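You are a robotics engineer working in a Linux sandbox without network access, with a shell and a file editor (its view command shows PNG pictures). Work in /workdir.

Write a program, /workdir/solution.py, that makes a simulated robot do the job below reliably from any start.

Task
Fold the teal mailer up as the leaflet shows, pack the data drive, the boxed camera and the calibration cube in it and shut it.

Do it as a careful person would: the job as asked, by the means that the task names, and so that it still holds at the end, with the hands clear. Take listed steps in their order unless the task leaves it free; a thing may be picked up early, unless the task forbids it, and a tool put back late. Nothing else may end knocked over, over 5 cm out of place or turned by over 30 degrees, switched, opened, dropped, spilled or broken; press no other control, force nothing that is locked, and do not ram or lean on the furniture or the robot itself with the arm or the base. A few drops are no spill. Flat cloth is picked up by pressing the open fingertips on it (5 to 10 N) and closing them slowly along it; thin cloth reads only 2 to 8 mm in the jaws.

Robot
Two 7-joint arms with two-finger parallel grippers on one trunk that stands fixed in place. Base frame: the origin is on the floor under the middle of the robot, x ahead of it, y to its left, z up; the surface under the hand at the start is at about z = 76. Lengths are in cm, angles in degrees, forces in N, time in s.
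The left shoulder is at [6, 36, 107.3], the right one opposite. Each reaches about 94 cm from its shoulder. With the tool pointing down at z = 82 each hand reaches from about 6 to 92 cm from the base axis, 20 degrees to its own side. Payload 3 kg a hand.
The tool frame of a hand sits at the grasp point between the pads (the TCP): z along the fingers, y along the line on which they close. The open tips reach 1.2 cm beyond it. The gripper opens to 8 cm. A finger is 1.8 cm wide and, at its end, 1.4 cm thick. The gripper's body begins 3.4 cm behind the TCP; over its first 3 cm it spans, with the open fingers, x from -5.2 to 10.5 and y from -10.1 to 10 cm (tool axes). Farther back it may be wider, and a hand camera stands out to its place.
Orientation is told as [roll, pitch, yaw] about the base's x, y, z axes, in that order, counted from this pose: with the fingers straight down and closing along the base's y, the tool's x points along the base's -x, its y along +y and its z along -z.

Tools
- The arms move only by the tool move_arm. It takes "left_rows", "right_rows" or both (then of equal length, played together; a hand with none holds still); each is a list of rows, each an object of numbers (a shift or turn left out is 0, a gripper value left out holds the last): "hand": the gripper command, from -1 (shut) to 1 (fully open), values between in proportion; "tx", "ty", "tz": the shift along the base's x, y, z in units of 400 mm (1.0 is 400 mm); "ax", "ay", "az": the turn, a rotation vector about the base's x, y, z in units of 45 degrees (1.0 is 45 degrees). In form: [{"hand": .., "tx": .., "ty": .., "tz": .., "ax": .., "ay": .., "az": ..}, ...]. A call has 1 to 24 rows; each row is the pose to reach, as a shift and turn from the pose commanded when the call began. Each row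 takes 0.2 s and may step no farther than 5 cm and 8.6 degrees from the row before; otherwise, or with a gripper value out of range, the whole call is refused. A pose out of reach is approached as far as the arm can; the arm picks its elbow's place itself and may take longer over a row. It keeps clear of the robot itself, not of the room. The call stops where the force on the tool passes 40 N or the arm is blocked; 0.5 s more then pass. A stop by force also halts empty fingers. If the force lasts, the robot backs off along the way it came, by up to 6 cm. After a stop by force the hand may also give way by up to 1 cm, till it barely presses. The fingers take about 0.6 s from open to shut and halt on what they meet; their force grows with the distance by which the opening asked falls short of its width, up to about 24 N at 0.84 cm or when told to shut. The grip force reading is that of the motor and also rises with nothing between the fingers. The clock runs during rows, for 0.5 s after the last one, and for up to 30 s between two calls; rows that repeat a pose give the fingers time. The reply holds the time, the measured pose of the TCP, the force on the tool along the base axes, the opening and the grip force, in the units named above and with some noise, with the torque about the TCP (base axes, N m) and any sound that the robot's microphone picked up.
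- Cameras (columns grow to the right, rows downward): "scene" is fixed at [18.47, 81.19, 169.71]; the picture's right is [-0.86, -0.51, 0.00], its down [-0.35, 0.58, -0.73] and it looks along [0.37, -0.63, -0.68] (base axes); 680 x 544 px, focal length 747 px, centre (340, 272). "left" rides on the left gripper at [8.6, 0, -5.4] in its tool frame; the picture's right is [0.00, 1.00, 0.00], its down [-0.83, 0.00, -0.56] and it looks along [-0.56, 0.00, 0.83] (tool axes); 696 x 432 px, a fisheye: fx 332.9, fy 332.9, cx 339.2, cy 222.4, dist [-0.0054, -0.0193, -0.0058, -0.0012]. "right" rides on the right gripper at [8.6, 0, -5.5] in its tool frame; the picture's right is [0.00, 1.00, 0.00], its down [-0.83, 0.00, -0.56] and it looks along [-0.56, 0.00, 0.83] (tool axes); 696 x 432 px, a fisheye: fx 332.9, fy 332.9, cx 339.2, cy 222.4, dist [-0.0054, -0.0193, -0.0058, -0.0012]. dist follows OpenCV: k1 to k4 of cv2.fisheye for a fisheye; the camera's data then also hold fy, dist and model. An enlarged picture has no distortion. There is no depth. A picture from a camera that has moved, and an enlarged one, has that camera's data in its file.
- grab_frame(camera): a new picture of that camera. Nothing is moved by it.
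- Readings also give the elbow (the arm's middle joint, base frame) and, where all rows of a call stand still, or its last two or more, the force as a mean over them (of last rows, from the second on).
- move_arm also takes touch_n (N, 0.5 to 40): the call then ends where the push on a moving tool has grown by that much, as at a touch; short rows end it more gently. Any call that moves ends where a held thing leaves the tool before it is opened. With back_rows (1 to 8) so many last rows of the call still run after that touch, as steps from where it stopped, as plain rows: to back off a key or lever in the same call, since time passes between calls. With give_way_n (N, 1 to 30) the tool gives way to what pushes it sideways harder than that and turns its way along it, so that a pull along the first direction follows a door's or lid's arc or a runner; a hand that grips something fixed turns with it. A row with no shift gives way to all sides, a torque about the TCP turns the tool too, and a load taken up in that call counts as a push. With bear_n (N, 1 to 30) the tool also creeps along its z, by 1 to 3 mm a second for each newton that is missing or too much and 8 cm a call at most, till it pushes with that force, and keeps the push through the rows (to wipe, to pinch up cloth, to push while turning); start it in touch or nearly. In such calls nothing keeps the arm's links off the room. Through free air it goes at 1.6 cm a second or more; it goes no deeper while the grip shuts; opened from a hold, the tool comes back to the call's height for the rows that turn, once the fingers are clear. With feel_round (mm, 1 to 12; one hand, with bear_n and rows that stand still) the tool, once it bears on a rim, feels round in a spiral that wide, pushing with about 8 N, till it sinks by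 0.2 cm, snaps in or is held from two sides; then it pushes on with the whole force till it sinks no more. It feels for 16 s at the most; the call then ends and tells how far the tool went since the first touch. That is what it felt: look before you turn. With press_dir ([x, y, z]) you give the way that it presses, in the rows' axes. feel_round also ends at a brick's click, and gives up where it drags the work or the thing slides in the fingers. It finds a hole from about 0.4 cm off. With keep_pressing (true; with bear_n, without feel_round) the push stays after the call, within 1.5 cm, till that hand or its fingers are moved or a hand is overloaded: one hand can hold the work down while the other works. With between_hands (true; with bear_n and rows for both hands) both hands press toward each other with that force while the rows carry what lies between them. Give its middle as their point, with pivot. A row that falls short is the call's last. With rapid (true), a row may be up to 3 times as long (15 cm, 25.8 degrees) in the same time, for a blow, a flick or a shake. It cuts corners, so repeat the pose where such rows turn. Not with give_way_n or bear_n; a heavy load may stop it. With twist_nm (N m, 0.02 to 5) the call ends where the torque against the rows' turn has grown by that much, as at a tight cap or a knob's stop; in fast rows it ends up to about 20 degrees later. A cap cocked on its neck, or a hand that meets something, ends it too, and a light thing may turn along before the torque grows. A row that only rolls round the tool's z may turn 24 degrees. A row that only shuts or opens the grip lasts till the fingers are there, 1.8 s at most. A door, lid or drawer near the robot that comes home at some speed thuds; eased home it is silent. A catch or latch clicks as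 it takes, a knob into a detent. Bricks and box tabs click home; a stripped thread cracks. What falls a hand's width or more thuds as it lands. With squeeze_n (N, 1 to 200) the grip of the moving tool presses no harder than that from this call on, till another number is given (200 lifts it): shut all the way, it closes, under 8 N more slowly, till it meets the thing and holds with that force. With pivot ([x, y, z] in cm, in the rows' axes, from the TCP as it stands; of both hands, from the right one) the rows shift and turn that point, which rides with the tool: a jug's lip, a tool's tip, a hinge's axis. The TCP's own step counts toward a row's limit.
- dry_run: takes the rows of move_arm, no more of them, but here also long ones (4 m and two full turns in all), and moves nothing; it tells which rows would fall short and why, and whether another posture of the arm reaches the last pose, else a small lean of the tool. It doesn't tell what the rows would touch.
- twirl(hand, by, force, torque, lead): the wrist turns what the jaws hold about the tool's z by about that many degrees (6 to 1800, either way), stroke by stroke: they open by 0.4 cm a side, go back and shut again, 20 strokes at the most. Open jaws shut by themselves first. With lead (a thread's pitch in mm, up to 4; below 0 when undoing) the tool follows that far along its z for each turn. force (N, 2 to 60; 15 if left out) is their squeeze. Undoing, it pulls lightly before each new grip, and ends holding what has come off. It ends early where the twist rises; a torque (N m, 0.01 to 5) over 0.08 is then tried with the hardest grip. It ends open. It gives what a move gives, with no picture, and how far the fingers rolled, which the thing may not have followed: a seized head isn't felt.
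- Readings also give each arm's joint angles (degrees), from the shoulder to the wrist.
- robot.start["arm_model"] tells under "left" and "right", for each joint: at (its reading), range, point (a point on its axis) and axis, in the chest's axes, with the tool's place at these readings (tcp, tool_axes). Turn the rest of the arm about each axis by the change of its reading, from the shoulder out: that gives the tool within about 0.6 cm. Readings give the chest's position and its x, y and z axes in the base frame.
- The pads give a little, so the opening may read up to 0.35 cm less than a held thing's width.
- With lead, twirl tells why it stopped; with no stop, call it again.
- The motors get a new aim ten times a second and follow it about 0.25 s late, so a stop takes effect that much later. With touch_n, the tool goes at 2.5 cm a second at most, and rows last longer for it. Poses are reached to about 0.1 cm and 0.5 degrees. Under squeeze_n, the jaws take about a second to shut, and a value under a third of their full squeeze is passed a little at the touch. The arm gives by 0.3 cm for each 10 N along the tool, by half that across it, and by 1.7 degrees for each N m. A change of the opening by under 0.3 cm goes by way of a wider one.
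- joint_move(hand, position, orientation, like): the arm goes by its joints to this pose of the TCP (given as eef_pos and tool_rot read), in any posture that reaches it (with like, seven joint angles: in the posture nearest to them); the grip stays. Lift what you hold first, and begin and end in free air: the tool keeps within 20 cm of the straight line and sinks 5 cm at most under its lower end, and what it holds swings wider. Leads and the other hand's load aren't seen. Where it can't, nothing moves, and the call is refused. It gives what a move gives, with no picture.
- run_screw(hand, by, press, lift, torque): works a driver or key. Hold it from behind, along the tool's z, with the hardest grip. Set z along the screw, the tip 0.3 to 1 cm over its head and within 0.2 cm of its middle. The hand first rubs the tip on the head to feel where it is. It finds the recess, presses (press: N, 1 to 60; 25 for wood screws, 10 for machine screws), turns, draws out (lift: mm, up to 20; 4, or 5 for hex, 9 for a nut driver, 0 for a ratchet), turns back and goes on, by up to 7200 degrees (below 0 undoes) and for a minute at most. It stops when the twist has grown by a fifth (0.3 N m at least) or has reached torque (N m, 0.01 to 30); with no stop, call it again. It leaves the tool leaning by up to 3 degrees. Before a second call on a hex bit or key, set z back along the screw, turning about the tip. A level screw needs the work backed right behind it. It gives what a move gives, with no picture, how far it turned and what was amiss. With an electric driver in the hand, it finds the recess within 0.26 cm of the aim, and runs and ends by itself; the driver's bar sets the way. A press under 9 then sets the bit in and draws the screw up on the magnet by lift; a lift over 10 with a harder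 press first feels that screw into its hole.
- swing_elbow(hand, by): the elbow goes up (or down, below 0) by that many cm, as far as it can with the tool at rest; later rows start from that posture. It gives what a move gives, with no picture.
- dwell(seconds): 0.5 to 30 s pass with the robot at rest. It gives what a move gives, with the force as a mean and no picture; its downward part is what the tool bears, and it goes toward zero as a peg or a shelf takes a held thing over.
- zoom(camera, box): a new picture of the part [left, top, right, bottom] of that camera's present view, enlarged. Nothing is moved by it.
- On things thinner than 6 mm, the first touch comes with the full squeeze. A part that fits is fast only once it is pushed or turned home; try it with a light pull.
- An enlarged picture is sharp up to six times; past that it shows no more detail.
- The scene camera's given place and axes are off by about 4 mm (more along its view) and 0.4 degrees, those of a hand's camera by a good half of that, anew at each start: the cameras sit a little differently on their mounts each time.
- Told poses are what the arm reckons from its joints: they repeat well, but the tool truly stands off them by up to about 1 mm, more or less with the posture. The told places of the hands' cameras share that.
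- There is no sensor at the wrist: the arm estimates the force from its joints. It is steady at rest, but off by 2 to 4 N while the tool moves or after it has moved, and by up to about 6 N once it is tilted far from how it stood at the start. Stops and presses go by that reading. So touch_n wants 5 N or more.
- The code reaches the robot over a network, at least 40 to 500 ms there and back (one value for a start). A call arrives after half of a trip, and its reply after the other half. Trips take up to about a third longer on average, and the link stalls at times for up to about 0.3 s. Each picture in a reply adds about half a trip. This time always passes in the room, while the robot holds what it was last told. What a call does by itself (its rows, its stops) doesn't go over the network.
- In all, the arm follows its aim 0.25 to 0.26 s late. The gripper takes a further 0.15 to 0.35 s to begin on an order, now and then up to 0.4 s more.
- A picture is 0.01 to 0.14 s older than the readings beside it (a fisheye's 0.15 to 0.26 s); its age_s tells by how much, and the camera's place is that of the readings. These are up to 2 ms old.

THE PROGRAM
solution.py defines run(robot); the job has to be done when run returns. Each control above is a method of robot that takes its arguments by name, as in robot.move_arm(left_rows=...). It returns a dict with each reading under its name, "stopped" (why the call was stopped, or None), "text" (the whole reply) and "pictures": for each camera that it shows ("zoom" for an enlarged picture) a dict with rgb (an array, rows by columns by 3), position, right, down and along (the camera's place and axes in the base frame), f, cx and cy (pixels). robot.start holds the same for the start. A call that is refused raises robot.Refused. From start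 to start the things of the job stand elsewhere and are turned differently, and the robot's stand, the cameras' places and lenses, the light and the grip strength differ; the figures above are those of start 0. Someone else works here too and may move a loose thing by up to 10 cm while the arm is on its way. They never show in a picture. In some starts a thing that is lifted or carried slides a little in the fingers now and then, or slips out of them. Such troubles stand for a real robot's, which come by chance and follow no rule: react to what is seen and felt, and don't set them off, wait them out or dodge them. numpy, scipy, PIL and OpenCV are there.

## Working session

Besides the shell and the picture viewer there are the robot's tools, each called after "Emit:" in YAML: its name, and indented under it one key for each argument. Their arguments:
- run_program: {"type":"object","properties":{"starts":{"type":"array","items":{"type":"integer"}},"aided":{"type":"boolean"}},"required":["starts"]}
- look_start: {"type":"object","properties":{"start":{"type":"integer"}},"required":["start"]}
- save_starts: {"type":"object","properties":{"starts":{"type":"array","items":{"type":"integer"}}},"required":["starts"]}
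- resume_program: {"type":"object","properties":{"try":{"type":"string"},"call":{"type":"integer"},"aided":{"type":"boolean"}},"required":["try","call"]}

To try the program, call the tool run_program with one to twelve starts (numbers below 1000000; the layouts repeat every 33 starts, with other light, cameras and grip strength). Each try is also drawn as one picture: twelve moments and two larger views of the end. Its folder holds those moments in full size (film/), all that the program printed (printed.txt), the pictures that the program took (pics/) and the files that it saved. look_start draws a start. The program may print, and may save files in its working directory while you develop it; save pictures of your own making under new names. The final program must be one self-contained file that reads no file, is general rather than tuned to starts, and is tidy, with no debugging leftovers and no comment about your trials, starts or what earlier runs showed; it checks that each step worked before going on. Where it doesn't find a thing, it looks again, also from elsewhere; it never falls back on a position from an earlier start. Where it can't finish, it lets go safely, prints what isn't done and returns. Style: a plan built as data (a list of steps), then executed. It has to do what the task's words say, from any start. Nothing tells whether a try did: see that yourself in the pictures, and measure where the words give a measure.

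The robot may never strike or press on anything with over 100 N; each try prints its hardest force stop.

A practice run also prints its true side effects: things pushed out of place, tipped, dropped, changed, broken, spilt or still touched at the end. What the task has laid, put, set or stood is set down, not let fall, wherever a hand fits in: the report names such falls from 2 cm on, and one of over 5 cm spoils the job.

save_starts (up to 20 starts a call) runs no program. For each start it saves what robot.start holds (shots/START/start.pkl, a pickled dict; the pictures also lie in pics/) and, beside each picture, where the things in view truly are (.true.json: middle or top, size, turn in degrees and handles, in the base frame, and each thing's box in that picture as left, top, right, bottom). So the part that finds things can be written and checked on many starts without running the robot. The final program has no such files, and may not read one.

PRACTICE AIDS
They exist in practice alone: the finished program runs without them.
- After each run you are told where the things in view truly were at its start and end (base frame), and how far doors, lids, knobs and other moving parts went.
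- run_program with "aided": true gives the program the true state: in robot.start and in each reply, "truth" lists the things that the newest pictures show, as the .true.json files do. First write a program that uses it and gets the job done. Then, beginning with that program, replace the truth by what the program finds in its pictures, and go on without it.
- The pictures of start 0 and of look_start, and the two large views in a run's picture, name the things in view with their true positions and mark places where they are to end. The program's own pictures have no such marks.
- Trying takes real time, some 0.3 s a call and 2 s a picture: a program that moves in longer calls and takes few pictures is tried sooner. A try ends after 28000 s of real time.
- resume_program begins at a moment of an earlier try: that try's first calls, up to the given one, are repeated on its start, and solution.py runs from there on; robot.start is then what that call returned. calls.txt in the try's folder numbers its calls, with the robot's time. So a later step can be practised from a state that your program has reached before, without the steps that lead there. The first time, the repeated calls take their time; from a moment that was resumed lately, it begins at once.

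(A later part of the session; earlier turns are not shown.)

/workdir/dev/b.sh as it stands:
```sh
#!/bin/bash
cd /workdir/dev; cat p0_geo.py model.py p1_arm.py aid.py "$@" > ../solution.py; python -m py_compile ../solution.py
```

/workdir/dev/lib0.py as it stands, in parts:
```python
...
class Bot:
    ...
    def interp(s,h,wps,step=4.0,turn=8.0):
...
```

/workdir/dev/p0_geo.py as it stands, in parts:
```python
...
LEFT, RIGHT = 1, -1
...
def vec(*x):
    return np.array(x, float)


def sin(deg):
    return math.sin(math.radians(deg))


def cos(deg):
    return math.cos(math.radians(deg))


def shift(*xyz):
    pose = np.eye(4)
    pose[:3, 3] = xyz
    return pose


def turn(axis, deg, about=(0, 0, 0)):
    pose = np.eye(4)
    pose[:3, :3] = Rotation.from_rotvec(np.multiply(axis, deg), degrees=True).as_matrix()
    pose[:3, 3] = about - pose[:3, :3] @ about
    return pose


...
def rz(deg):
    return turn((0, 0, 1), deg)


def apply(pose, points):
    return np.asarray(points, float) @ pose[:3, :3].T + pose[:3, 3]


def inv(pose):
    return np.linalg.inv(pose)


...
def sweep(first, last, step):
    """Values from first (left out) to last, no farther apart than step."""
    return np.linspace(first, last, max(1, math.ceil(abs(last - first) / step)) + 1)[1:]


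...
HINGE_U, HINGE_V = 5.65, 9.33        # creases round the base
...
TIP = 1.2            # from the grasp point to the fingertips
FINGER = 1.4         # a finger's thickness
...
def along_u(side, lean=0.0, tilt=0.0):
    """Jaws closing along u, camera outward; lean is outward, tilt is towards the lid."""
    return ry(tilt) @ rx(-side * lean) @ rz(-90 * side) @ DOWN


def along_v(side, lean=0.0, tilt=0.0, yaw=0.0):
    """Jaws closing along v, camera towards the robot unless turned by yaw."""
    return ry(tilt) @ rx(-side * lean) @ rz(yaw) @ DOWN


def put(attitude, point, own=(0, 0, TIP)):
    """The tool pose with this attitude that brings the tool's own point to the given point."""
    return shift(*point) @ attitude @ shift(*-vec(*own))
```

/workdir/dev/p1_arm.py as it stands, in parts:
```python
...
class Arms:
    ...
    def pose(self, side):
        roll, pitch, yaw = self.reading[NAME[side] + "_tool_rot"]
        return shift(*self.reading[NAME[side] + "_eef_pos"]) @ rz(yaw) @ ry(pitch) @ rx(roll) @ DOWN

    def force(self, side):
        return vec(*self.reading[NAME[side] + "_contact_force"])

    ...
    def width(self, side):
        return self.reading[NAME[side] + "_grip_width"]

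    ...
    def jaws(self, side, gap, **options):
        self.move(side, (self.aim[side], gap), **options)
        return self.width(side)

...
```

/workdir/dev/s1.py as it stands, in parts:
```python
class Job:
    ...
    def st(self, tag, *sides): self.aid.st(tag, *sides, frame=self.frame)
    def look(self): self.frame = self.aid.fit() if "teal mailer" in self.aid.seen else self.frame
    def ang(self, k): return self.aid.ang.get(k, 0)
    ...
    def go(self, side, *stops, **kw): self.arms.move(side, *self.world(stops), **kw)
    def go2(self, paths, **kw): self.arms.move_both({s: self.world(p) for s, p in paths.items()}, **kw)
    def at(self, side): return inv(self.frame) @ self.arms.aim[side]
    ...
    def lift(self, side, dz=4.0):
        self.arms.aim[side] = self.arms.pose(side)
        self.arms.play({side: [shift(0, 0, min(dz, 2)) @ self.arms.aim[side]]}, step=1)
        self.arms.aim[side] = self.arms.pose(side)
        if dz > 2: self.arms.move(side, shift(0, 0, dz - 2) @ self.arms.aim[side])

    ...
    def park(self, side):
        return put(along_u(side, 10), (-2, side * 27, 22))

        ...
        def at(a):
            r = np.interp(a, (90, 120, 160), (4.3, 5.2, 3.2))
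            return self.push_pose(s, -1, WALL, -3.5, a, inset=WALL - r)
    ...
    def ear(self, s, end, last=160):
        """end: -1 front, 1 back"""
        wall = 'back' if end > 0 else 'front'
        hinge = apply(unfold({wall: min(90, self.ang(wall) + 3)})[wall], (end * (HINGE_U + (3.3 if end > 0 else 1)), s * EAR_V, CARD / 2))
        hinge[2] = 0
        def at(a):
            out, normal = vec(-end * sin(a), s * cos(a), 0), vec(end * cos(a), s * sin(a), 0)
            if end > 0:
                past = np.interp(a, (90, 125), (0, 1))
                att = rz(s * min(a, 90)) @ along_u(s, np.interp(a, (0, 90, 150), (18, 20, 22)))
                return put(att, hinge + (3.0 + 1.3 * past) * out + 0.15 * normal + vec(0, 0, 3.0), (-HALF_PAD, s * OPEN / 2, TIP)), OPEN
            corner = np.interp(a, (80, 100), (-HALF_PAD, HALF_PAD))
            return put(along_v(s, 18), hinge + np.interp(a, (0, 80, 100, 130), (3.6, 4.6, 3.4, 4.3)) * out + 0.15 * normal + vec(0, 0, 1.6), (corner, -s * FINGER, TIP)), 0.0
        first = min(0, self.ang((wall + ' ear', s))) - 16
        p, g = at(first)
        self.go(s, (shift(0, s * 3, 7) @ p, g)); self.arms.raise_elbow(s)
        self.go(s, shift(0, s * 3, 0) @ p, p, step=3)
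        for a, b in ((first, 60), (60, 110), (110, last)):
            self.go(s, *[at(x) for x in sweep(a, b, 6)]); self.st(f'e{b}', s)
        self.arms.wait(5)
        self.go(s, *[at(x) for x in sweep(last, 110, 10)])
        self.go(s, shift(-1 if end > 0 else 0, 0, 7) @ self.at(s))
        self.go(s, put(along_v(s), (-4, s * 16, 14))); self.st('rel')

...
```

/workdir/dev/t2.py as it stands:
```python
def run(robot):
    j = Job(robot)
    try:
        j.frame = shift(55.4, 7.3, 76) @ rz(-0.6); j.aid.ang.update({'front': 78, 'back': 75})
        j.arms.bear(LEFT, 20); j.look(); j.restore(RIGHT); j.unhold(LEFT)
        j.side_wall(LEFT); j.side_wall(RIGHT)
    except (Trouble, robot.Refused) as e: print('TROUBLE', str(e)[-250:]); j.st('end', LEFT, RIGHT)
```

```bash
cd /workdir/dev; cat t3.py; cat emu.py; cat kin.py; cat view.py; cat k1.py; cat lay.py; cat lib0.py
```

```text
def snap(j, side, P, name, half=45):
    pic = j.arms.robot.grab_frame(camera=NAME[side])['pictures'][NAME[side]]
    d = apply(j.frame, P) - pic['position']; q = vec(d @ pic['right'], d @ pic['down'], d @ pic['along'])
    r = math.hypot(q[0], q[1]); th = math.atan2(r, q[2]); x, y = pic['cx'] + pic['f'] * th * q[0] / r, pic['cy'] + pic['f'] * th * q[1] / r
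    x = min(max(x, 2 * half), 695 - 2 * half); y = min(max(y, half), 431 - half)
    z = j.arms.robot.zoom(camera=NAME[side], box=[int(x - 2 * half), int(y - half), int(x + 2 * half), int(y + half)])['pictures']['zoom']
    cv2.imwrite(name + '.png', z['rgb'][:, :, ::-1])
def run(robot):
    j = Job(robot); j.frame = shift(55.3, 7.1, 76) @ rz(-1)
    try:
        j.go(LEFT, (put(along_u(LEFT, 0), (-6, 10, 16)), OPEN), put(along_u(LEFT, 10), (-5.5, -2, 9))); j.st('view'); j.look()
        snap(j, LEFT, (0, -8.6, 1), 'a')
        j.go(LEFT, put(along_u(LEFT, 10), (-5.5, 12, 14)))
        s = RIGHT
        j.go(s, (put(along_v(s), (-1, s * 16, 12)), 0.0), put(along_v(s), (0, s * 9.0, 7)))
        for w in (6.3, 6.1, 5.9, 5.7, 5.5, 5.3):
            j.go(s, *[put(along_v(s), (0, s * 9.0, w))] * 3); j.st(f'w{w}', s)
        j.lift(s, 6); j.go(s, j.park(s)); j.st('rel')
        j.go(LEFT, put(along_u(LEFT, 10), (-5.5, -2, 9))); j.st('view')
        snap(j, LEFT, (0, -8.6, 1), 'b')
        print(j.arms.reading['text'][-400:])
    except (Trouble, robot.Refused) as e: print('TROUBLE', str(e)[-250:]); j.st('end', LEFT, RIGHT)
from kin import *
from scipy.spatial.transform import Rotation as Ro
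AX = {s: np.array(M[NAME[s]]['axis']) for s in NAME}; PT = {s: np.array(M[NAME[s]]['point']) for s in NAME}; AT = {s: np.array(M[NAME[s]]['at']) for s in NAME}
EE = {}
for s in NAME:
    E = np.eye(4); E[:3,:3] = np.array(M[NAME[s]]['tool_axes']).T; E[:3,3] = M[NAME[s]]['tcp']; EE[s] = E
LO, HI = np.array(M['left']['range']).T
def fast(s, q):
    R = np.eye(3); t = vec(0,0,107.3); P = np.zeros((7,3)); A = np.zeros((7,3))
    for i in range(7):
        a = AX[s][i]; P[i] = R @ PT[s][i] + t; A[i] = R @ a
        R = R @ cv2.Rodrigues(a / np.linalg.norm(a) * math.radians(q[i] - AT[s][i]))[0]; t = P[i] - R @ PT[s][i]
    T = np.eye(4); T[:3,:3] = R; T[:3,3] = t
    return T @ EE[s], P, A
def follow(s, q, pose, pull=0.0, ref=None, its=3):
    q = np.array(q, float)
    for _ in range(its):
        T, P, A = fast(s, q)
        J = np.vstack([np.cross(A, T[:3,3] - P).T / 100, A.T])
        e = np.r_[(pose - T)[:3,3] / 100, cv2.Rodrigues(pose[:3,:3] @ T[:3,:3].T)[0].ravel()]
        Ji = J.T @ np.linalg.inv(J @ J.T + 1e-4 * np.eye(6)); dq = Ji @ e
        if pull: dq += (np.eye(7) - np.linalg.pinv(J) @ J) @ np.radians(ref - q) * pull / its
        q = np.clip(q + np.degrees(dq), LO, HI)
    return q
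if __name__ == '__main__':
    np.set_printoptions(precision=0, suppress=True, linewidth=150)
    for pull, refk in ((0, 0), (0.01, 'mid'), (0.03, 'mid'), (0.01, 'home'), (0.03, 'home'), (0.1,'home')):
        errs = []
        for run in ('042', '045'):
            L = pickle.load(open(f'../runs/{run}_start0/log.pkl', 'rb'))
            for a, b in zip(L, L[1:]):
                if not b[0]: continue
                for s, rows in b[0].items():
                    q = a[1][s][0]; ref = (LO + HI) / 2 if refk == 'mid' else AT[s]
                    if np.linalg.norm((fast(s, b[1][s][0])[0] - rows[-1])[:3,3]) > 1.2: continue
                    for p in rows: q = follow(s, q, p, pull, ref)
                    errs.append(np.abs(q - b[1][s][0]).max())
                    if pull == 0 and errs[-1] > 12: print(run, b[3], s, len(rows), a[1][s][0], '->', b[1][s][0], 'emu', q)
        print(pull, refk, np.mean(errs).round(2), np.percentile(errs, [50, 90, 100]))
import pickle, json
from p0_geo import *
M = pickle.load(open('../shots/0/start.pkl','rb'))['arm_model']
def fk(side, q):
    m = M[NAME[side]]; T = shift(0,0,107.3); Ts = []
    for i in range(7):
        T = T @ turn(m['axis'][i], q[i]-m['at'][i], vec(*m['point'][i])); Ts.append(T)
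    E = np.eye(4); E[:3,:3] = np.array(m['tool_axes']).T; E[:3,3] = m['tcp']
    P = [apply(Ts[i], m['point'][i]) for i in range(7)]
    return T @ E, P, [Ts[i][:3,:3] @ m['axis'][i] for i in range(7)]
def ik(side, pose, q0=None, swing=0.0):
    m = M[NAME[side]]; lo, hi = np.array(m['range']).T
    def res(q):
        T, P, _ = fk(side, q); n = np.cross(P[4]-P[0], (0,0,1)); n /= np.linalg.norm(n)
        return np.r_[(T-pose)[:3,3], rotvec(T, pose)*0.3, 0.03*((P[3]-P[0]) @ n + side*swing)]
    best = None
    for q7 in ([None] if q0 is not None else [-120,0,100]):
        q = np.array(q0 if q7 is None else [side*20,20,0,110,0,50,q7], float)
        r = optimize.least_squares(res, np.clip(q, lo+1, hi-1), bounds=(lo,hi), xtol=1e-4, ftol=1e-4, max_nfev=40)
        if best is None or r.cost < best.cost: best = r
        if r.cost < 1e-3: break
    return best.x, np.linalg.norm(best.fun[:6])
def balls(side, q):
    T, P, A = fk(side, q); z = T[:3,2]; out = []
    fore = A[4] * np.sign(A[4] @ (P[4]-P[3])); e = P[4] - 38.4*fore
    for k in np.linspace(0,1,9): out.append((e + k*(P[4]-e), 6.0))
    for k in np.linspace(0.45,1,5):
        out.append((e + k*(P[4]-e) + 7*A[5]*SGN[side], 5.0))
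    out.append((P[3], 7))
    top = T[:3,3] - 20.7*z
    for k in np.linspace(0,1,3): out.append((P[4] + k*(top-P[4]), 5.5))
    for d in (12,16,24,26): out.append((T[:3,3]-d*z, 4.8))
    return np.array([o[0] for o in out]), np.array([o[1] for o in out])
SGN = {1:-1, -1:-1}
def clear(ql, qr):
    a, ra = balls(1, ql); b, rb = balls(-1, qr)
    return (np.linalg.norm(a[:,None]-b[None], axis=2) - ra[:,None] - rb[None]).min()
def reach(side, pose):
    top = pose[:3,3] - 20.7*pose[:3,2]; d = top - vec(6,36*side,107.3); z = pose[:3,2]
    r = d - (d@z)*z; w = top - 8.8*r/np.linalg.norm(r)
    return 71.8 - np.linalg.norm(w - vec(6,36*side,107.3))
YAW=[-15.41,-30.71,4.87,-23.28,1.01,-30.18,4.56,-24.89,-5.11,4.74,-7.3,3.88,4.12,9.5,-38.35,1.33,-7.63,18.09,0.29,-30.47]
def truth(n):
    T={}
    for cam in ('scene','left','right'):
        for t in json.load(open(f'../shots/{n}/pics/000_{cam}.true.json'))['things']: T[t['name']]=t
    return T
def frame(n): return shift(*truth(n)['teal mailer']['centre'][:2],76) @ rz(YAW[n])
def pair(F, poses):
    q = {s: ik(s, F @ p) for s, p in poses.items()}
    return clear(q[1][0], q[-1][0]), min(reach(s, F@p) for s,p in poses.items()), max(v[1] for v in q.values())
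import sys,pickle
from p0_geo import *
def box(x,y,z): return np.array([(a,b,c) for a in x for b in y for c in z],float)
def hand_parts(w):
    P=[]
    for s in (1,-1):
        g=w/2
        P.append(box((-.88,.88),(s*g,s*(g+1.4)),(-.9,1.2)))
        P.append(np.vstack([box((-.9,.9),(s*(g+.2),s*(g+1.4)),(-.9,)),box((-1.,1.),(s*(g+1.3),s*(g+2.6)),(-2.3,))]))
        P.append(box((-1.05,1.05),(s*(g+1.3),s*(g+2.6)),(-2.3,-3.4)))
    P.append(np.vstack([box((-1.8,1.8),(-10.1,10.1),(-3.4,)),box((-2.6,2.6),(-10.2,10.2),(-8,-11))]))
    P.append(box((-5.2,-2),(-1.7,1.7),(-4.3,-7.9)))
    P.append(box((8,11),(-1.5,1.5),(-4.7,-8)))
    P.append(np.vstack([box((8.5,9.5),(-.6,.6),(-7,)),box((3,4),(-.6,.6),(-12,))]))
    P.append(box((-3,3),(-8.8,0),(-11,-15)))
    P.append(np.array([(4.4*cos(a),4.4*sin(a),z) for a in range(0,360,30) for z in (-11,-27)]))
    return P
from scipy.spatial import ConvexHull
def render(faces,eye,at,size=(440,380),span=44):
    f=at-eye; f/=np.linalg.norm(f); r=np.cross(f,(0,0,1)) if abs(f[2])<.999 else vec(0,-1,0); r/=np.linalg.norm(r); d=np.cross(f,r); k=size[0]/span
    img=np.full((size[1],size[0],3),235,np.uint8); Z=np.full(img.shape[:2],1e9); ID=np.zeros(img.shape[:2],np.int32); Y,X=np.mgrid[:size[1],:size[0]]
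    for i,(P,col,n,gid) in enumerate(faces):
        Q=np.c_[(P-at)@r*k+size[0]/2,(P-at)@d*k+size[1]/2,(P-at)@f]
        nn=vec(n@r/k,n@d/k,n@f)
        if abs(nn[2])<1e-3: continue
        m=np.zeros(img.shape[:2],np.uint8); cv2.fillPoly(m,[(Q[:,:2]*16).astype(np.int32)],1,shift=4); m=m>0
        z=np.clip(Q[0,2]-(nn[0]*(X[m]-Q[0,0])+nn[1]*(Y[m]-Q[0,1]))/nn[2],Q[:,2].min(),Q[:,2].max()); ok=z<Z[m]; idx=(Y[m][ok],X[m][ok])
        Z[idx]=z[ok]; img[idx]=np.array(col)*(0.55+0.45*abs(n@vec(.35,.5,.79))); ID[idx]=gid
    e=(ID!=np.roll(ID,1,0))|(ID!=np.roll(ID,1,1)); img[e]=20
    return img
def solid(P,col,gid):
    h=ConvexHull(P); return [(P[s],col,e[:3],gid) for s,e in zip(h.simplices,h.equations)]
def scene(F,ang,hands,things):
    faces=[(np.array([(-40,-40,0),(-40,40,0),(40,40,0),(40,-40,0.)]),(230,200,150),vec(0,0,1),0)]; g=1
    for k,T in unfold(ang).items():
        o=np.array(PANELS[k][3]); g+=1
        for z in (0,CARD): faces.append((apply(T,np.c_[o,np.full(len(o),z+0.001)]),(40,170,170) if z else (30,120,130),T[:3,2],g))
        for a,b in zip(o,np.roll(o,1,0)):
            n=vec(a[1]-b[1],b[0]-a[0],0); faces.append((apply(T,[(*a,0),(*b,0),(*b,CARD),(*a,CARD)]),(20,60,60),T[:3,:3]@n/np.linalg.norm(n),g))
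    for h,(T,w) in hands.items():
        for P in hand_parts(w): g+=1; faces+=solid(apply(inv(F)@T,P),(240,170,170) if h>0 else (170,170,250),g)
    for k,t in things.items():
        if k in('data drive','boxed camera','calibration cube','post tray'):
            s=np.array(t['size'])/2; c=list(t['centre'])
            if k=='post tray': s[2]=.2; c[2]=76.2
            g+=1; faces+=solid(apply(inv(F)@shift(*c)@rz(t['yaw']),box((-s[0],s[0]),(-s[1],s[1]),(-s[2],s[2]))),{'d':(250,130,30),'b':(40,60,140),'c':(90,90,90),'p':(170,170,170)}[k[0]],g)
    return faces
if __name__=='__main__':
    S=pickle.load(open(sys.argv[1]+'/snaps.pkl','rb')); views=sys.argv[2]; tags=sys.argv[3:]
    E={'l':vec(0,1,0.02),'r':vec(0,-1,.02),'f':vec(-1,0,.02),'t':vec(0,0,1),'p':vec(-1,.55,.6),'q':vec(-1,-.55,.6)}
    ims=[]
    for tag,F,ang,hands,things in S:
        if tags and tag not in tags: continue
        fc=scene(F,ang,hands,things)
        for v in views:
            at=vec(2,0,10); im=render(fc,at+100*E[v],at); cv2.putText(im,tag,(4,16),0,.55,(200,0,0),2); ims.append(im)
    while len(ims)%3: ims.append(ims[0]*0)
    cv2.imwrite('/tmp/m.png',np.vstack([np.hstack(ims[i:i+3]) for i in range(0,len(ims),3)])[:,:,::-1])
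from emu import *
np.set_printoptions(precision=0,suppress=True,linewidth=150)
ql=vec(66.1, 38.4, -25.8, 128.2, 58.1, -4.4, -11.2); qr=vec(12.1, 31.5, 13.1, 127.6, 3.1, 18.2, -70.0)
print('blocked',clear(ql,qr)); T,P,A=fast(1,ql); print(P, T[:3,3]); print(fast(-1,qr)[1])
L=pickle.load(open('../runs/042_start0/log.pkl','rb'))
for i,l in enumerate(L):
    c=clear(l[1][1][0],l[1][-1][0])
    if c<16: print(i,l[3],round(c,1),l[1][1][0],l[1][-1][0],l[1][1][1],l[1][-1][1])
print(M['left']['axis'], M['left']['point'], M['left']['at'])
from rect import *
ims=[]
for n in range(20):
    pic=load(f'../shots/{n}/pics/000_scene.png')
    im=rect(pic,A(0,0,76),np.eye(3),(20,110),(-60,70),res=2.6,z=0).copy()
    T={}
    for cam in ('scene','left','right'):
        for t in json.load(open(f'../shots/{n}/pics/000_{cam}.true.json'))['things']: T[t['name']]=t
    px=lambda p:(int((70-p[1])*2.6),int((110-p[0])*2.6))
    for k in ('post tray','teal mailer'):
        if k not in T: continue
        t=T[k]; M=Rz(t['yaw'])[:2,:2]; P=[A(*t['centre'][:2])+M@A(a*t['size'][0]/2,b*t['size'][1]/2) for a,b in((1,1),(1,-1),(-1,-1),(-1,1))]
        cv2.polylines(im,[np.array([px(p) for p in P])],True,(255,255,255))
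    cv2.line(im,px((20,0)),px((110,0)),(255,0,0)); cv2.line(im,px((50,-60)),px((50,70)),(255,0,0))
    cv2.putText(im,str(n),(4,18),0,0.6,(255,255,0),2)
    ims.append(im)
cv2.imwrite('/tmp/m.png',np.vstack([np.hstack(ims[i:i+4]) for i in range(0,20,4)])[:,:,::-1])
import math, pickle
import numpy as np, cv2
from scipy.spatial.transform import Rotation as Rot
np.set_printoptions(precision=2, suppress=True, linewidth=160)
R0 = np.diag([-1.0, 1.0, -1.0])
def A(*x): return np.array(x, float)
def unit(v):
    v=np.asarray(v,float); return v/np.linalg.norm(v)
def rot(axis, deg): return Rot.from_rotvec(unit(axis)*math.radians(deg)).as_matrix()
def Rx(d): return rot((1,0,0),d)
def Ry(d): return rot((0,1,0),d)
def Rz(d): return rot((0,0,1),d)
def rpy(r,p,y): return Rz(y)@Ry(p)@Rx(r)@R0
def to_rpy(R): return Rot.from_matrix(R@R0).as_euler('xyz',degrees=True)
def rv(R): return Rot.from_matrix(R).as_rotvec(degrees=True)
class Bot:
    def __init__(s, robot):
        s.r=robot; s.last=robot.start; s.cmd={}; s.grip={}; s.truth={}; s.n=0
        for h in ('left','right'):
            s.sync(h); s.grip[h]=min(1,s.last[h+'_grip_width']/4-1)
        s.take(robot.start)
    def take(s,rep):
        if 'left_eef_pos' in rep: s.last=rep
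        for t in rep.get('truth',[]) or []: s.truth[t['name']]=t
        s.rep=rep
        return rep
    def pose(s,h): return A(*s.last[h+'_eef_pos']), rpy(*s.last[h+'_tool_rot'])
    def force(s,h): return A(*s.last[h+'_contact_force'])
    def width(s,h): return s.last[h+'_grip_width']
    def sync(s,h): s.cmd[h]=s.pose(h)
    def rows(s,paths,**kw):
        """paths: hand -> list of (p,R,grip)"""
        n=len(next(iter(paths.values())))
        for i in range(0,n,24):
            args={}
            for h,P in paths.items():
                p0,R_0=s.cmd[h]; out=[]
                for p,R,g in P[i:i+24]:
                    d=(p-p0)/40; a=rv(R@R_0.T)/45
                    row=dict(tx=d[0],ty=d[1],tz=d[2],ax=a[0],ay=a[1],az=a[2])
                    if g is not None: row['hand']=g; s.grip[h]=g
                    out.append({k:float(v) for k,v in row.items()})
                args[h+'_rows']=out
            rep=s.take(s.r.move_arm(**args,**kw)); s.n+=1
            for h,P in paths.items():
                s.cmd[h]=P[i:i+24][-1][:2]
            if rep['stopped'] or 'bear_n' in kw or 'give_way_n' in kw:
                for h in paths: s.sync(h)
            for h in paths:
                if not rep['stopped'] and np.linalg.norm(s.pose(h)[0]-s.cmd[h][0])>0.3 and np.linalg.norm(s.force(h))<5:
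                    print('OFF',h,s.pose(h)[0]-s.cmd[h][0],[l for l in rep['text'].split('\n') if not l.startswith(('left_','right_','chest','time','left joints','right joints'))]); s.sync(h)
            if rep['stopped']:
                (None if 'as was asked' in rep['stopped'] else print('STOP',rep['stopped'][:200])); return rep
        return rep
    def interp(s,h,wps,step=4.0,turn=8.0):
        p0,R_0=s.cmd[h]; out=[]
        for w in wps:
            p,R=w[0],w[1]; g=w[2] if len(w)>2 else None
            p=p0 if p is None else np.asarray(p,float); R=R_0 if R is None else R
            a=rv(R@R_0.T); n=max(1,math.ceil(np.linalg.norm(p-p0)/step-1e-6),math.ceil(np.linalg.norm(a)/turn-1e-6))
            for k in range(1,n+1):
                out.append((p0+(p-p0)*k/n,Rot.from_rotvec(a*k/n,degrees=True).as_matrix()@R_0,g))
            p0,R_0=p,R
        return out
    def go(s,h,*wps,step=4.0,turn=8.0,**kw):
        return s.rows({h:s.interp(h,wps,step,turn)},**kw)
    def go2(s,L,R,step=4.0,turn=8.0,**kw):
        a=s.interp('left',L,step,turn); b=s.interp('right',R,step,turn)
        n=max(len(a),len(b)); a+= [a[-1]]*(n-len(a)); b+=[b[-1]]*(n-len(b))
        return s.rows({'left':a,'right':b},**kw)
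    def hand(s,h,w,**kw):
        return s.go(h,(None,None,w/4-1),**kw)
    def pic(s,cam): return s.take(s.r.grab_frame(camera=cam))['pictures'][cam]
    def zoom(s,cam,box): return s.take(s.r.zoom(camera=cam,box=[int(round(min(max(x,0),m))) for x,m in zip(box,((680,544) if cam=='scene' else (696,432))*2)]))['pictures']['zoom']
    def angles(s):
        return ' '.join(f"{k[12:].replace(' ','_')}={t['now']:.0f}" for k,t in s.truth.items() if 'now' in t)
def project(pic,P):
    P=np.atleast_2d(P)-pic['position']
    x,y,z=P@pic['right'],P@pic['down'],P@pic['along']
    if pic.get('model')=='fisheye':
        r=np.hypot(x,y)+1e-9; t=np.arctan2(r,z); k=pic['dist']
        td=t*(1+k[0]*t**2+k[1]*t**4+k[2]*t**6+k[3]*t**8)
        return np.c_[pic['cx']+pic['f']*td*x/r,pic['cy']+pic.get('fy',pic['f'])*td*y/r]
    return np.c_[pic['cx']+pic['f']*x/z,pic['cy']+pic['f']*y/z]
```

View /workdir/start0/pics/000_scene.png

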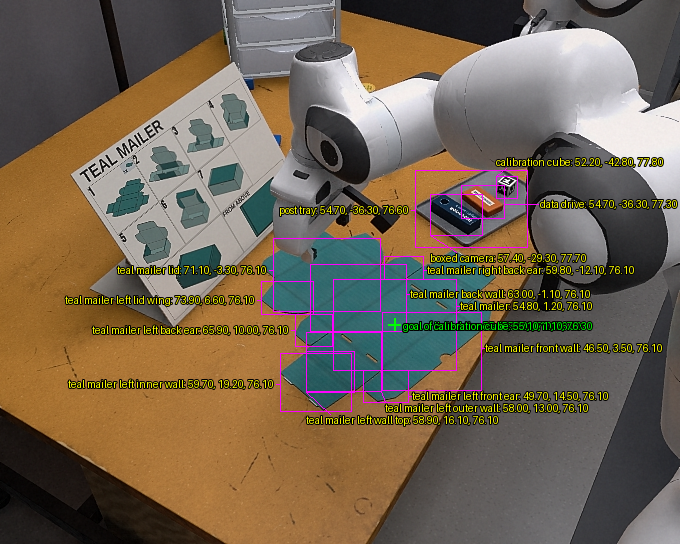

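```bash
cd /workdir/dev; sed -i 's/; self.arms.raise_elbow(s)//' s1.py
cat > s2.py <<'EOF'

class Job(Job):
    def side_wall(self, s):
        self.look()
        grip = put(along_u(-s, 10, -1.5), (-HINGE_U - 0.1, -s * 6.4, 3.3))
        u, gap, roll = 0.0, 5.2, 20
        self.go2({-s: [(shift(0, 0, 9) @ grip, 4.0)], s: [(put(along_v(s, 20), (u, s * 28, 14)), gap)]})
        self.go(-s, grip); self.arms.jaws(-s, 0); self.st('grip', -s)
        rolled = lambda r: turn((s, 0, 0), r, vec(0, -s * (HINGE_V + 0.15), 0))
        self.go(-s, *[rolled(r) @ grip for r in sweep(0, roll, 4)]); self.st('rolled', -s)
        def outer(a, r=0.0):
            lean = np.interp(a + r, (20, 50, 80), (25, 20, 0)); lag = np.interp(a + r, (20, 60, 76), (1.0, 1.1, 1.9))
            edge = apply(rolled(r), (u, s * (HINGE_V + 12 * cos(a) + 0.15 * sin(a)), 0.15 + 12 * sin(a)))
            return put(along_v(s, lean, -5), edge, (0, -s * (gap / 2 + FINGER), TIP - lag))
        self.go(s, shift(0, s * 2, -0.5) @ outer(0, roll), shift(0, s * 0.5, 0) @ outer(0, roll), step=2); self.st('under', s)
        ks = sweep(0, 1, 0.06)
        self.go2({s: [outer(55 * k, roll * (1 - k)) for k in ks], -s: [rolled(roll * (1 - k)) @ grip for k in ks]}); self.st('o55', s, -s)
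        self.go(s, *[outer(a) for a in sweep(55, 90, 5)]); self.st('up', s)
        att = along_v(s, 0, -5)
        def over(a):
            r = np.interp(a, (0, 70, 90), (4.3, 5.2, 6.0))
            return put(att, (u, s * (HINGE_V - r * sin(a) + 0.15 * cos(a)), 5.95 + r * cos(a) + 0.15 * sin(a)), (0, -s * (gap / 2 + FINGER), TIP))
        self.go(s, *[over(a) for a in sweep(0, 90, 6)]); self.st('over', s)
        def down(a):
            r = np.interp(a, (0, 45, 65, 90), (3.95, 4.3, 4.6, 3.2)); v = 8.66 - r * cos(a) - 0.15 * sin(a); g = 9.48 + 0.3 * cos(a) - v
            return put(att, (u, s * v, 5.95 - r * sin(a) + 0.15 * cos(a)), (0, -s * g / 2, TIP)), g
        for a, b in ((0, 45), (45, 65), (65, 80), (80, 90)):
            self.go(s, *[down(x) for x in sweep(a, b, 4)]); self.st(f'd{b}', s)
        self.arms.jaws(s, 0); self.st('shut', s)
        self.arms.jaws(s, 3); self.lift(s, 5); self.st('rel', s)
        top = lambda w: put(along_v(s), (u, s * 9.0, w))
        self.go(s, (top(7.5), 0.0))
        for w in (6.3, 6.0, 5.8, 5.6):
            self.go(s, *[top(w)] * 3); self.st(f'w{w}', s)
        self.lift(s, 5); self.st('rel', s)
        self.arms.jaws(-s, 4); self.lift(-s, 8)
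        self.go2({s: [self.park(s)], -s: [self.park(-s)]}); self.st('done')
EOF
./b.sh s1.py s2.py t2.py
```

```text
(no output)
```

Emit:
resume_program:
  try: "042_start0"
  call: 103
  aided: true

```text
start 0: the program ran to its end; ended at 381 s after 64 calls; force stops 0; side effects: none; picture: runs/047_start0/film.png
truly, at the start (base frame, cm): teal mailer middle [54.8, 1.2, 76.1], turned -105.0 degrees; data drive middle [54.7, -36.3, 77.3], turned -25.0 degrees; teal mailer inside top [55.1, 1.1, 76.3], turned -105.0 degrees; boxed camera middle [57.4, -29.3, 77.7], turned -18.0 degrees; calibration cube middle [52.2, -42.8, 77.8], turned -9.0 degrees; teal mailer left outer wall middle [58.0, 13.0, 76.1], turned to -0.0 degrees (shut 90.0, open 0.0); teal mailer left back ear middle [65.9, 10.0, 76.1], turned to 0.0 degrees (shut 90.0, open 0.0); teal mailer left wall top middle [58.9, 16.1, 76.1], turned to 0.0 degrees (shut 90.0, open 0.0); teal mailer left inner wall middle [59.7, 19.2, 76.1], turned to 0.0 degrees (shut 90.0, open 0.0); teal mailer left front ear middle [49.7, 14.5, 76.1], turned to -0.0 degrees (shut 90.0, open 0.0); teal mailer back wall middle [63.0, -1.1, 76.1], turned to -0.0 degrees (shut 90.0, open 0.0); teal mailer left lid wing middle [73.9, 6.6, 76.1], turned to 0.0 degrees (shut 90.0, open 0.0); teal mailer front wall middle [46.5, 3.5, 76.1], turned to 0.0 degrees (shut 90.0, open 0.0); teal mailer lid middle [71.1, -3.3, 76.1], turned to -0.0 degrees (shut 90.0, open 0.0); post tray middle [54.7, -36.3, 76.6], turned -21.0 degrees; teal mailer right back ear middle [59.8, -12.1, 76.1], turned to 0.0 degrees (shut 90.0, open 0.0)
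truly, at the end (base frame, cm): teal mailer middle [55.4, 7.1, 76.1], turned -91.0 degrees; data drive middle [54.7, -36.3, 77.3], turned -25.0 degrees; teal mailer inside top [55.8, 7.1, 76.3], turned -91.0 degrees; boxed camera middle [57.4, -29.3, 77.7], turned -18.0 degrees; calibration cube middle [52.2, -42.8, 77.8], turned -9.0 degrees; teal mailer right lid wing middle [61.4, -3.4, 87.5], turned to 1.0 degrees (shut 90.0, open 0.0); teal mailer left lid wing middle [61.9, 17.3, 87.5], turned to 0.1 degrees (shut 90.0, open 0.0); teal mailer right wall top middle [55.2, -1.9, 82.0], turned to 85.2 degrees (shut 90.0, open 0.0); teal mailer left wall top middle [55.5, 16.1, 82.1], turned to 69.8 degrees (shut 90.0, open 0.0); teal mailer right outer wall middle [55.2, -2.3, 79.1], turned to 89.5 degrees (shut 90.0, open 0.0); teal mailer left outer wall middle [55.5, 16.4, 79.1], turned to 89.6 degrees (shut 90.0, open 0.0); teal mailer left front ear middle [52.3, 16.2, 79.0], turned to 89.5 degrees (shut 90.0, open 0.0); teal mailer right inner wall middle [55.2, -1.6, 79.2], turned to 94.1 degrees (shut 90.0, open 0.0); teal mailer left inner wall middle [55.5, 15.6, 79.3], turned to 106.3 degrees (shut 90.0, open 0.0); teal mailer left back ear middle [58.9, 16.0, 79.1], turned to 89.5 degrees (shut 90.0, open 0.0); post tray middle [54.7, -36.3, 76.6], turned -21.0 degrees
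truly, parts that move: teal mailer left outer wall turns from 90 (shut) to 0 (open) degrees: -0 at the start, -0 to 90.5 on the way, 89.6 at the end; teal mailer left back ear turns from 90 (shut) to 0 (open) degrees: 0 at the start, 0 to 90.9 on the way, 89.5 at the end; teal mailer left wall top turns from 90 (shut) to 0 (open) degrees: 0 at the start, -0.5 to 98.2 on the way, 69.8 at the end; teal mailer left inner wall turns from 90 (shut) to 0 (open) degrees: 0 at the start, 0 to 108.8 on the way, 106.3 at the end; teal mailer left front ear turns from 90 (shut) to 0 (open) degrees: -0 at the start, -0 to 93.6 on the way, 89.5 at the end; teal mailer back wall turns from 90 (shut) to 0 (open) degrees: -0 at the start, -0 to 92.4 on the way, 86.3 at the end; teal mailer left lid wing turns from 90 (shut) to 0 (open) degrees: 0 at the start, 0 to 0.1 on the way, 0.1 at the end; teal mailer front wall turns from 90 (shut) to 0 (open) degrees: 0 at the start, 0 to 88.7 on the way, 88.5 at the end
7.49] F[-1.  3. 14.] g0.0 e46 | F=88 B=86 Lo=90 Lt=70 Li=108 Ro=6 | d0.07,-0.06,-0.2
#33 rel L[-0.04  8.92 11.81] F[ 0. -2. -2.] g0.0 e46 | F=88 B?86 Lo=90 Lt=70 Li=108 Ro=6 | d0.07,-0.08,-0.3
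#37 done | F?88 B?86 Lo=90 Lt=70 Li=108 Ro=6 | d0.05,-0.04,-0.3
#40 grip L[-5.85  6.63  4.46] F[-0. -2. -1.] g0.3 e53 | F=88 B=86 Lo=90 Lt=70 Li=108 Ro?6 | d-0.15,-0.05,-0.3
#41 rolled L[-5.78  8.29  5.18] F[ 2. -1. -1.] g0.3 e60 | F=88 B=86 Lo=90 Lt=70 Li=108 Ro?6 | d-0.07,0.32,-0.6 tilt20
#42 under R[  0.19 -23.61   9.25] F[ 0. -1.  1.] g5.2 e-25 | F=88 B=86 Lo=90 Lt=70 Li=108 Ro=6 | d-0.06,0.50,-0.5 tilt20
#43 o55 R[  0.1  -20.22   8.93] F[ 1. -2.  2.] g5.2 e-22 L[-5.8   6.61  4.49] F[ 3.  1. -1.] g0.3 e53 | F=88 B?86 Lo=90 Lt=70 Li=108 Ro=47 Rt=9 Ri=9 | d-0.05,-0.06,0.4
#44 up R[  0.01 -13.44  11.45] F[-1. -1.  1.] g5.2 e-17 | F=88 B?86 Lo=90 Lt=70 Li=108 Ro=85 Rt=7 Ri=6 | d-0.02,-0.07,0.1
#45 over R[-0.09 -7.25  7.33] F[-1. -2.  4.] g5.2 e-13 | F=88 B?86 Lo=90 Lt=70 Li=108 Ro=90 Rt=82 Ri=10 | d0.02,-0.07,0.1
#46 d45 R[-0.05 -7.59  4.37] F[-2. -1.  6.] g4.0 e-13 | F=88 B=86 Lo=90 Lt=70 Li=107 Ro=89 Rt=98 Ri=34 | d-0.02,-0.08,0.1
#47 d65 R[-0.11 -8.03  3.17] F[-1. -1.  5.] g3.1 e-12 | F=88 B=86 Lo=90 Lt=70 Li=107 Ro=90 Rt=99 Ri=53 | d-0.02,-0.08,0.1
#48 d80 R[-0.11 -8.6   3.48] F[-1.  1.  0.] g2.1 e-13 | F=88 B=86 Lo=90 Lt=70 Li=107 Ro=89 Rt=90 Ri=73 | d-0.02,-0.15,-0.1 tilt1
#49 d90 R[-0.07 -8.96  3.96] F[-3.  1. -0.] g1.4 e-13 | F=88 B?86 Lo=90 Lt=70 Li=107 Ro=89 Rt=73 Ri=100 | d-0.01,-0.21,0.0 tilt2
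#50 shut R[-0.09 -9.09  3.91] F[-1. -2. -2.] g0.9 e-13 | F=88 B?86 Lo=90 Lt=70 Li=107 Ro=90 Rt=75 Ri=105 | d-0.01,-0.11,0.0 tilt1
#53 rel R[-0.09 -9.    9.01] F[-1.  0. -1.] g3.0 e-15 | F=88 B?86 Lo=90 Lt=70 Li=107 Ro=90 Rt=79 Ri=100 | d-0.01,-0.14,-0.0 tilt1
  SND 55 heard: click, click
#55 w6.3 R[-0.01 -8.98  7.55] F[-0.  1.  3.] g0.0 e-14 | F=88 B?86 Lo=90 Lt=70 Li=107 Ro=90 Rt=81 Ri=98 | d-0.01,-0.11,0.0
#56 w6.0 R[-0.02 -9.    7.39] F[-2.  1.  8.] g0.0 e-14 | F=88 B?86 Lo=90 Lt=70 Li=107 Ro=90 Rt=81 Ri=98 | d-0.01,-0.11,0.0
#57 w5.8 R[-0.01 -8.95  7.37] F[-3.  1. 12.] g0.0 e-14 | F=88 B?86 Lo=90 Lt=70 Li=106 Ro=90 Rt=81 Ri=98 | d-0.01,-0.11,0.0
#58 w5.6 R[ 0.   -8.91  7.33] F[-6.  0. 16.] g0.0 e-14 | F=88 B?86 Lo=90 Lt=70 Li=106 Ro=90 Rt=85 Ri=94 | d-0.01,-0.11,0.0
#60 rel R[ 0.05 -8.99 11.84] F[-1. -1.  0.] g0.0 e-16 | F=88 B?86 Lo=90 Lt=70 Li=106 Ro=90 Rt=85 Ri=94 | d-0.01,-0.11,0.0
#64 done | F?88 B?86 Lo=90 Lt=70 Li=106 Ro=90 Rt=85 Ri=94 | d-0.05,-0.10,0.3
```

```bash
cd /workdir; head -32 runs/047_start0/printed.txt | cut -c1-190; tail -3 runs/047_start0/calls.txt | cut -c1-200
```

```text
#3 r98 R[-0.99 -1.12 21.14] F[ 2. -0.  1.] g8.0 e-20 | F=78 B=92 Lid=8 | d-0.00,-0.00,-0.0
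#7 restored | F=78 B=89 | d-0.01,-0.01,-0.1
#13 grip R[-5.69 -6.58  4.5 ] F[-0.  1.  1.] g0.3 e-17 | F=89 B=86 | d0.08,-0.07,-0.3
#14 rolled R[-5.75 -8.27  5.23] F[1. 1. 2.] g0.3 e-22 | F=88 B=85 Ro=19 | d0.01,-0.74,-0.1 tilt20
#15 under L[ 0.2  23.59  9.16] F[ 1. -1. -1.] g5.2 e50 | F=88 B=85 Ro=19 | d0.01,-0.83,-0.1 tilt20
#16 o55 L[ 0.18 20.28  9.  ] F[ 2.  2. -1.] g5.2 e44 R[-5.7  -6.6   4.55] F[-1. -1.  0.] g0.3 e-18 | F=88 B=84 Lo=45 Lt=9 Li=8 Ro=6 | d0.10,-0.11,-0.0
#17 up L[ 0.09 13.53 11.48] F[ 1.  1. -3.] g5.2 e39 | F=88 B=84 Lo=84 Lt=7 Li=6 Ro=6 | d0.10,-0.09,-0.2
#18 over L[-0.02  7.3   7.3 ] F[ 1. -2. -0.] g5.2 e42 | F=88 B=84 Lo=90 Lt=82 Li=10 Ro=6 | d0.10,-0.09,-0.2
#19 d45 L[-0.04  7.57  4.32] F[ 2. -5. -1.] g4.2 e44 | F=88 B=86 Lo=90 Lt=98 Li=36 Ro=6 | d0.07,0.01,0.3
#20 d65 L[-0.05  8.08  3.09] F[ 2. -2.  2.] g3.0 e45 | F=88 B=86 Lo=90 Lt=98 Li=56 Ro=6 | d0.02,-0.04,0.2
#21 d80 L[-0.1   8.58  3.46] F[-1. -4. -3.] g2.1 e45 | F=88 B=86 Lo=89 Lt=90 Li=73 Ro=6 | d0.02,0.16,0.2 tilt1
#22 d90 L[-0.04  8.96  3.95] F[ 1. -6. -4.] g1.3 e45 | F=88 B=86 Lo=89 Lt=72 Li=102 Ro=6 | d0.10,0.19,-0.0 tilt2
#23 shut L[-0.06  9.02  3.91] F[-0. -2. -4.] g0.9 e45 | F=88 B=86 Lo=90 Lt=71 Li=109 Ro=6 | d0.07,0.06,0.2 tilt1
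#26 rel L[-0.06  9.04  8.95] F[ 1. -0. -3.] g3.0 e46 | F=88 B?86 Lo=90 Lt=70 Li=109 Ro=6 | d0.06,0.02,-0.3 tilt1
#28 w6.3 L[-0.01  8.96  7.62] F[ 2. -0.  0.] g0.0 e46 | F=88 B=86 Lo=90 Lt=70 Li=109 Ro=6 | d0.07,-0.04,-0.2
#29 w6.0 L[-0.01  8.95  7.51] F[-0.  1.  5.] g0.0 e46 | F=88 B=86 Lo=90 Lt=70 Li=108 Ro=6 | d0.07,-0.04,-0.2
#30 w5.8 L[-0.01  8.94  7.5 ] F[-1.  2.  9.] g0.0 e46 | F=88 B=86 Lo=90 Lt=70 Li=108 Ro=6 | d0.07,-0.06,-0.2
#31 w5.6 L[0.   8.92 7.49] F[-1.  3. 14.] g0.0 e46 | F=88 B=86 Lo=90 Lt=70 Li=108 Ro=6 | d0.07,-0.06,-0.2
#33 rel L[-0.04  8.92 11.81] F[ 0. -2. -2.] g0.0 e46 | F=88 B?86 Lo=90 Lt=70 Li=108 Ro=6 | d0.07,-0.08,-0.3
#37 done | F?88 B?86 Lo=90 Lt=70 Li=108 Ro=6 | d0.05,-0.04,-0.3
#40 grip L[-5.85  6.63  4.46] F[-0. -2. -1.] g0.3 e53 | F=88 B=86 Lo=90 Lt=70 Li=108 Ro?6 | d-0.15,-0.05,-0.3
#41 rolled L[-5.78  8.29  5.18] F[ 2. -1. -1.] g0.3 e60 | F=88 B=86 Lo=90 Lt=70 Li=108 Ro?6 | d-0.07,0.32,-0.6 tilt20
#42 under R[  0.19 -23.61   9.25] F[ 0. -1.  1.] g5.2 e-25 | F=88 B=86 Lo=90 Lt=70 Li=108 Ro=6 | d-0.06,0.50,-0.5 tilt20
#43 o55 R[  0.1  -20.22   8.93] F[ 1. -2.  2.] g5.2 e-22 L[-5.8   6.61  4.49] F[ 3.  1. -1.] g0.3 e53 | F=88 B?86 Lo=90 Lt=70 Li=108 Ro=47 Rt=9 Ri=9 | d-0.05,-0.06,0.4
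#44 up R[  0.01 -13.44  11.45] F[-1. -1.  1.] g5.2 e-17 | F=88 B?86 Lo=90 Lt=70 Li=108 Ro=85 Rt=7 Ri=6 | d-0.02,-0.07,0.1
#45 over R[-0.09 -7.25  7.33] F[-1. -2.  4.] g5.2 e-13 | F=88 B?86 Lo=90 Lt=70 Li=108 Ro=90 Rt=82 Ri=10 | d0.02,-0.07,0.1
#46 d45 R[-0.05 -7.59  4.37] F[-2. -1.  6.] g4.0 e-13 | F=88 B=86 Lo=90 Lt=70 Li=107 Ro=89 Rt=98 Ri=34 | d-0.02,-0.08,0.1
#47 d65 R[-0.11 -8.03  3.17] F[-1. -1.  5.] g3.1 e-12 | F=88 B=86 Lo=90 Lt=70 Li=107 Ro=90 Rt=99 Ri=53 | d-0.02,-0.08,0.1
#48 d80 R[-0.11 -8.6   3.48] F[-1.  1.  0.] g2.1 e-13 | F=88 B=86 Lo=90 Lt=70 Li=107 Ro=89 Rt=90 Ri=73 | d-0.02,-0.15,-0.1 tilt1
#49 d90 R[-0.07 -8.96  3.96] F[-3.  1. -0.] g1.4 e-13 | F=88 B?86 Lo=90 Lt=70 Li=107 Ro=89 Rt=73 Ri=100 | d-0.01,-0.21,0.0 tilt2
#50 shut R[-0.09 -9.09  3.91] F[-1. -2. -2.] g0.9 e-13 | F=88 B?86 Lo=90 Lt=70 Li=107 Ro=90 Rt=75 Ri=105 | d-0.01,-0.11,0.0 tilt1
#53 rel R[-0.09 -9.    9.01] F[-1.  0. -1.] g3.0 e-15 | F=88 B?86 Lo=90 Lt=70 Li=107 Ro=90 Rt=79 Ri=100 | d-0.01,-0.14,-0.0 tilt1
165 376.3 s move_arm
166 377.5 s move_arm
167 380.7 s move_arm
```

View /workdir/runs/047_start0/film.png

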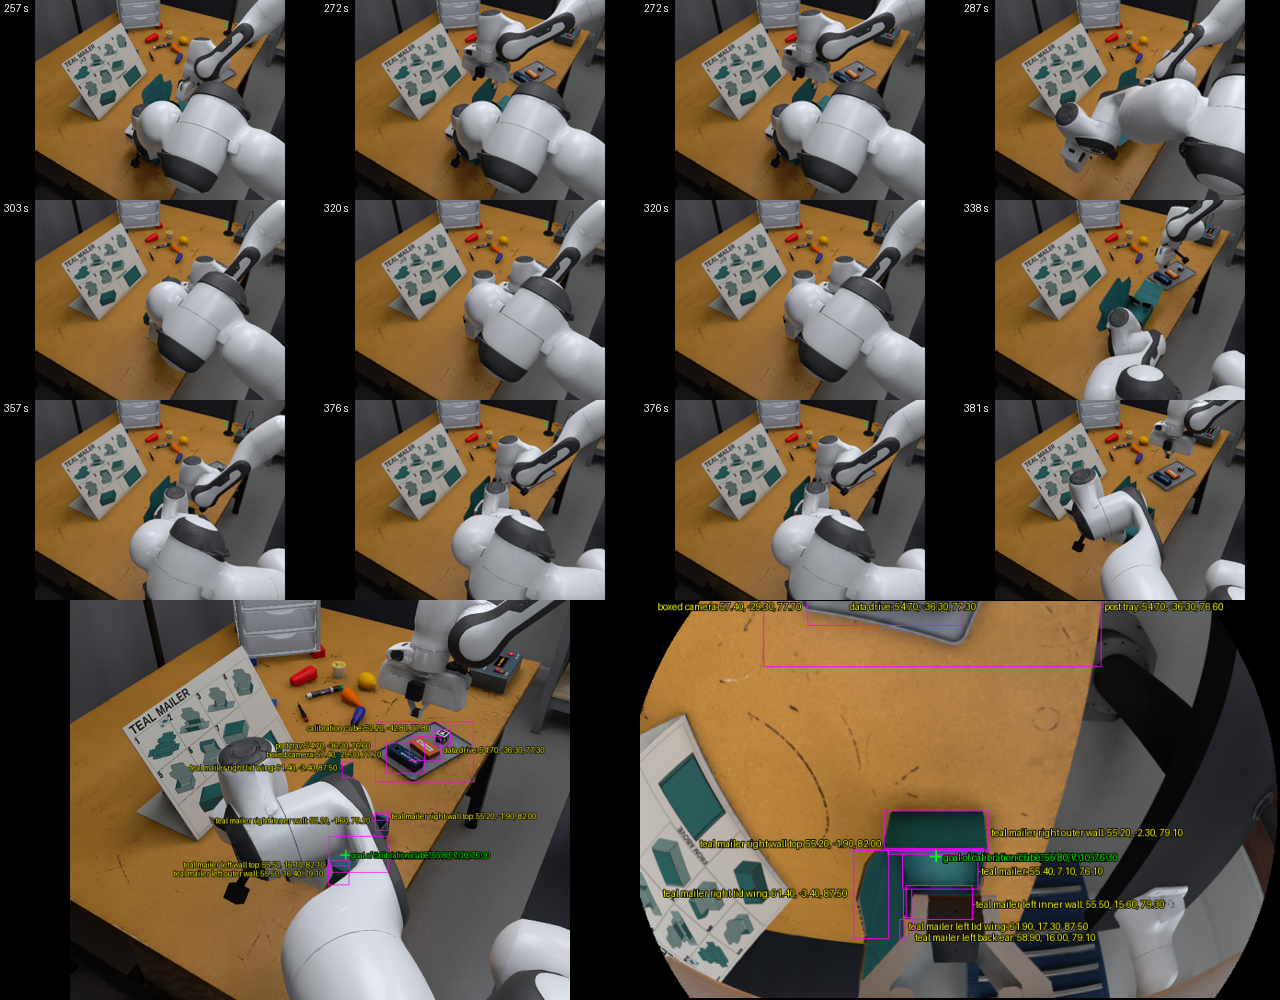

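```bash
cd /workdir/dev; cat > t3.py <<'EOF'
def run(robot):
    j = Job(robot); j.frame = shift(55.45, 7.25, 76) @ rz(-0.7)
    s = LEFT
    j.arms.gap[RIGHT] = 0.0
    def st(t):
        a = [j.ang((k, s)) for k in ('outer', 'top', 'inner')]
        print(t, a, round(sum(a), 1), 'w', j.arms.width(s), 'F', j.arms.force(s).round(0), apply(inv(j.frame), j.arms.pose(s)[:3,3]), j.aid.seen.get('teal mailer', {}).get('tilt'))
    try:
        j.arms.jaws(s, 0); st('shut')
        p = j.at(s)
        for d in (0.2, 0.4, 0.6, 0.8):
            j.go(s, *[shift(0, 0, -d) @ p] * 3); st(f'down{d}')
        for g in (0.6, 0.9, 1.1, 1.4, 3):
            j.arms.jaws(s, g); st(f'g{g}')
    except (Trouble, robot.Refused) as e: print('TROUBLE', str(e)[-250:]); j.st('end', LEFT, RIGHT)
EOF
./b.sh s1.py s2.py t3.py
```

```text
(no output)
```

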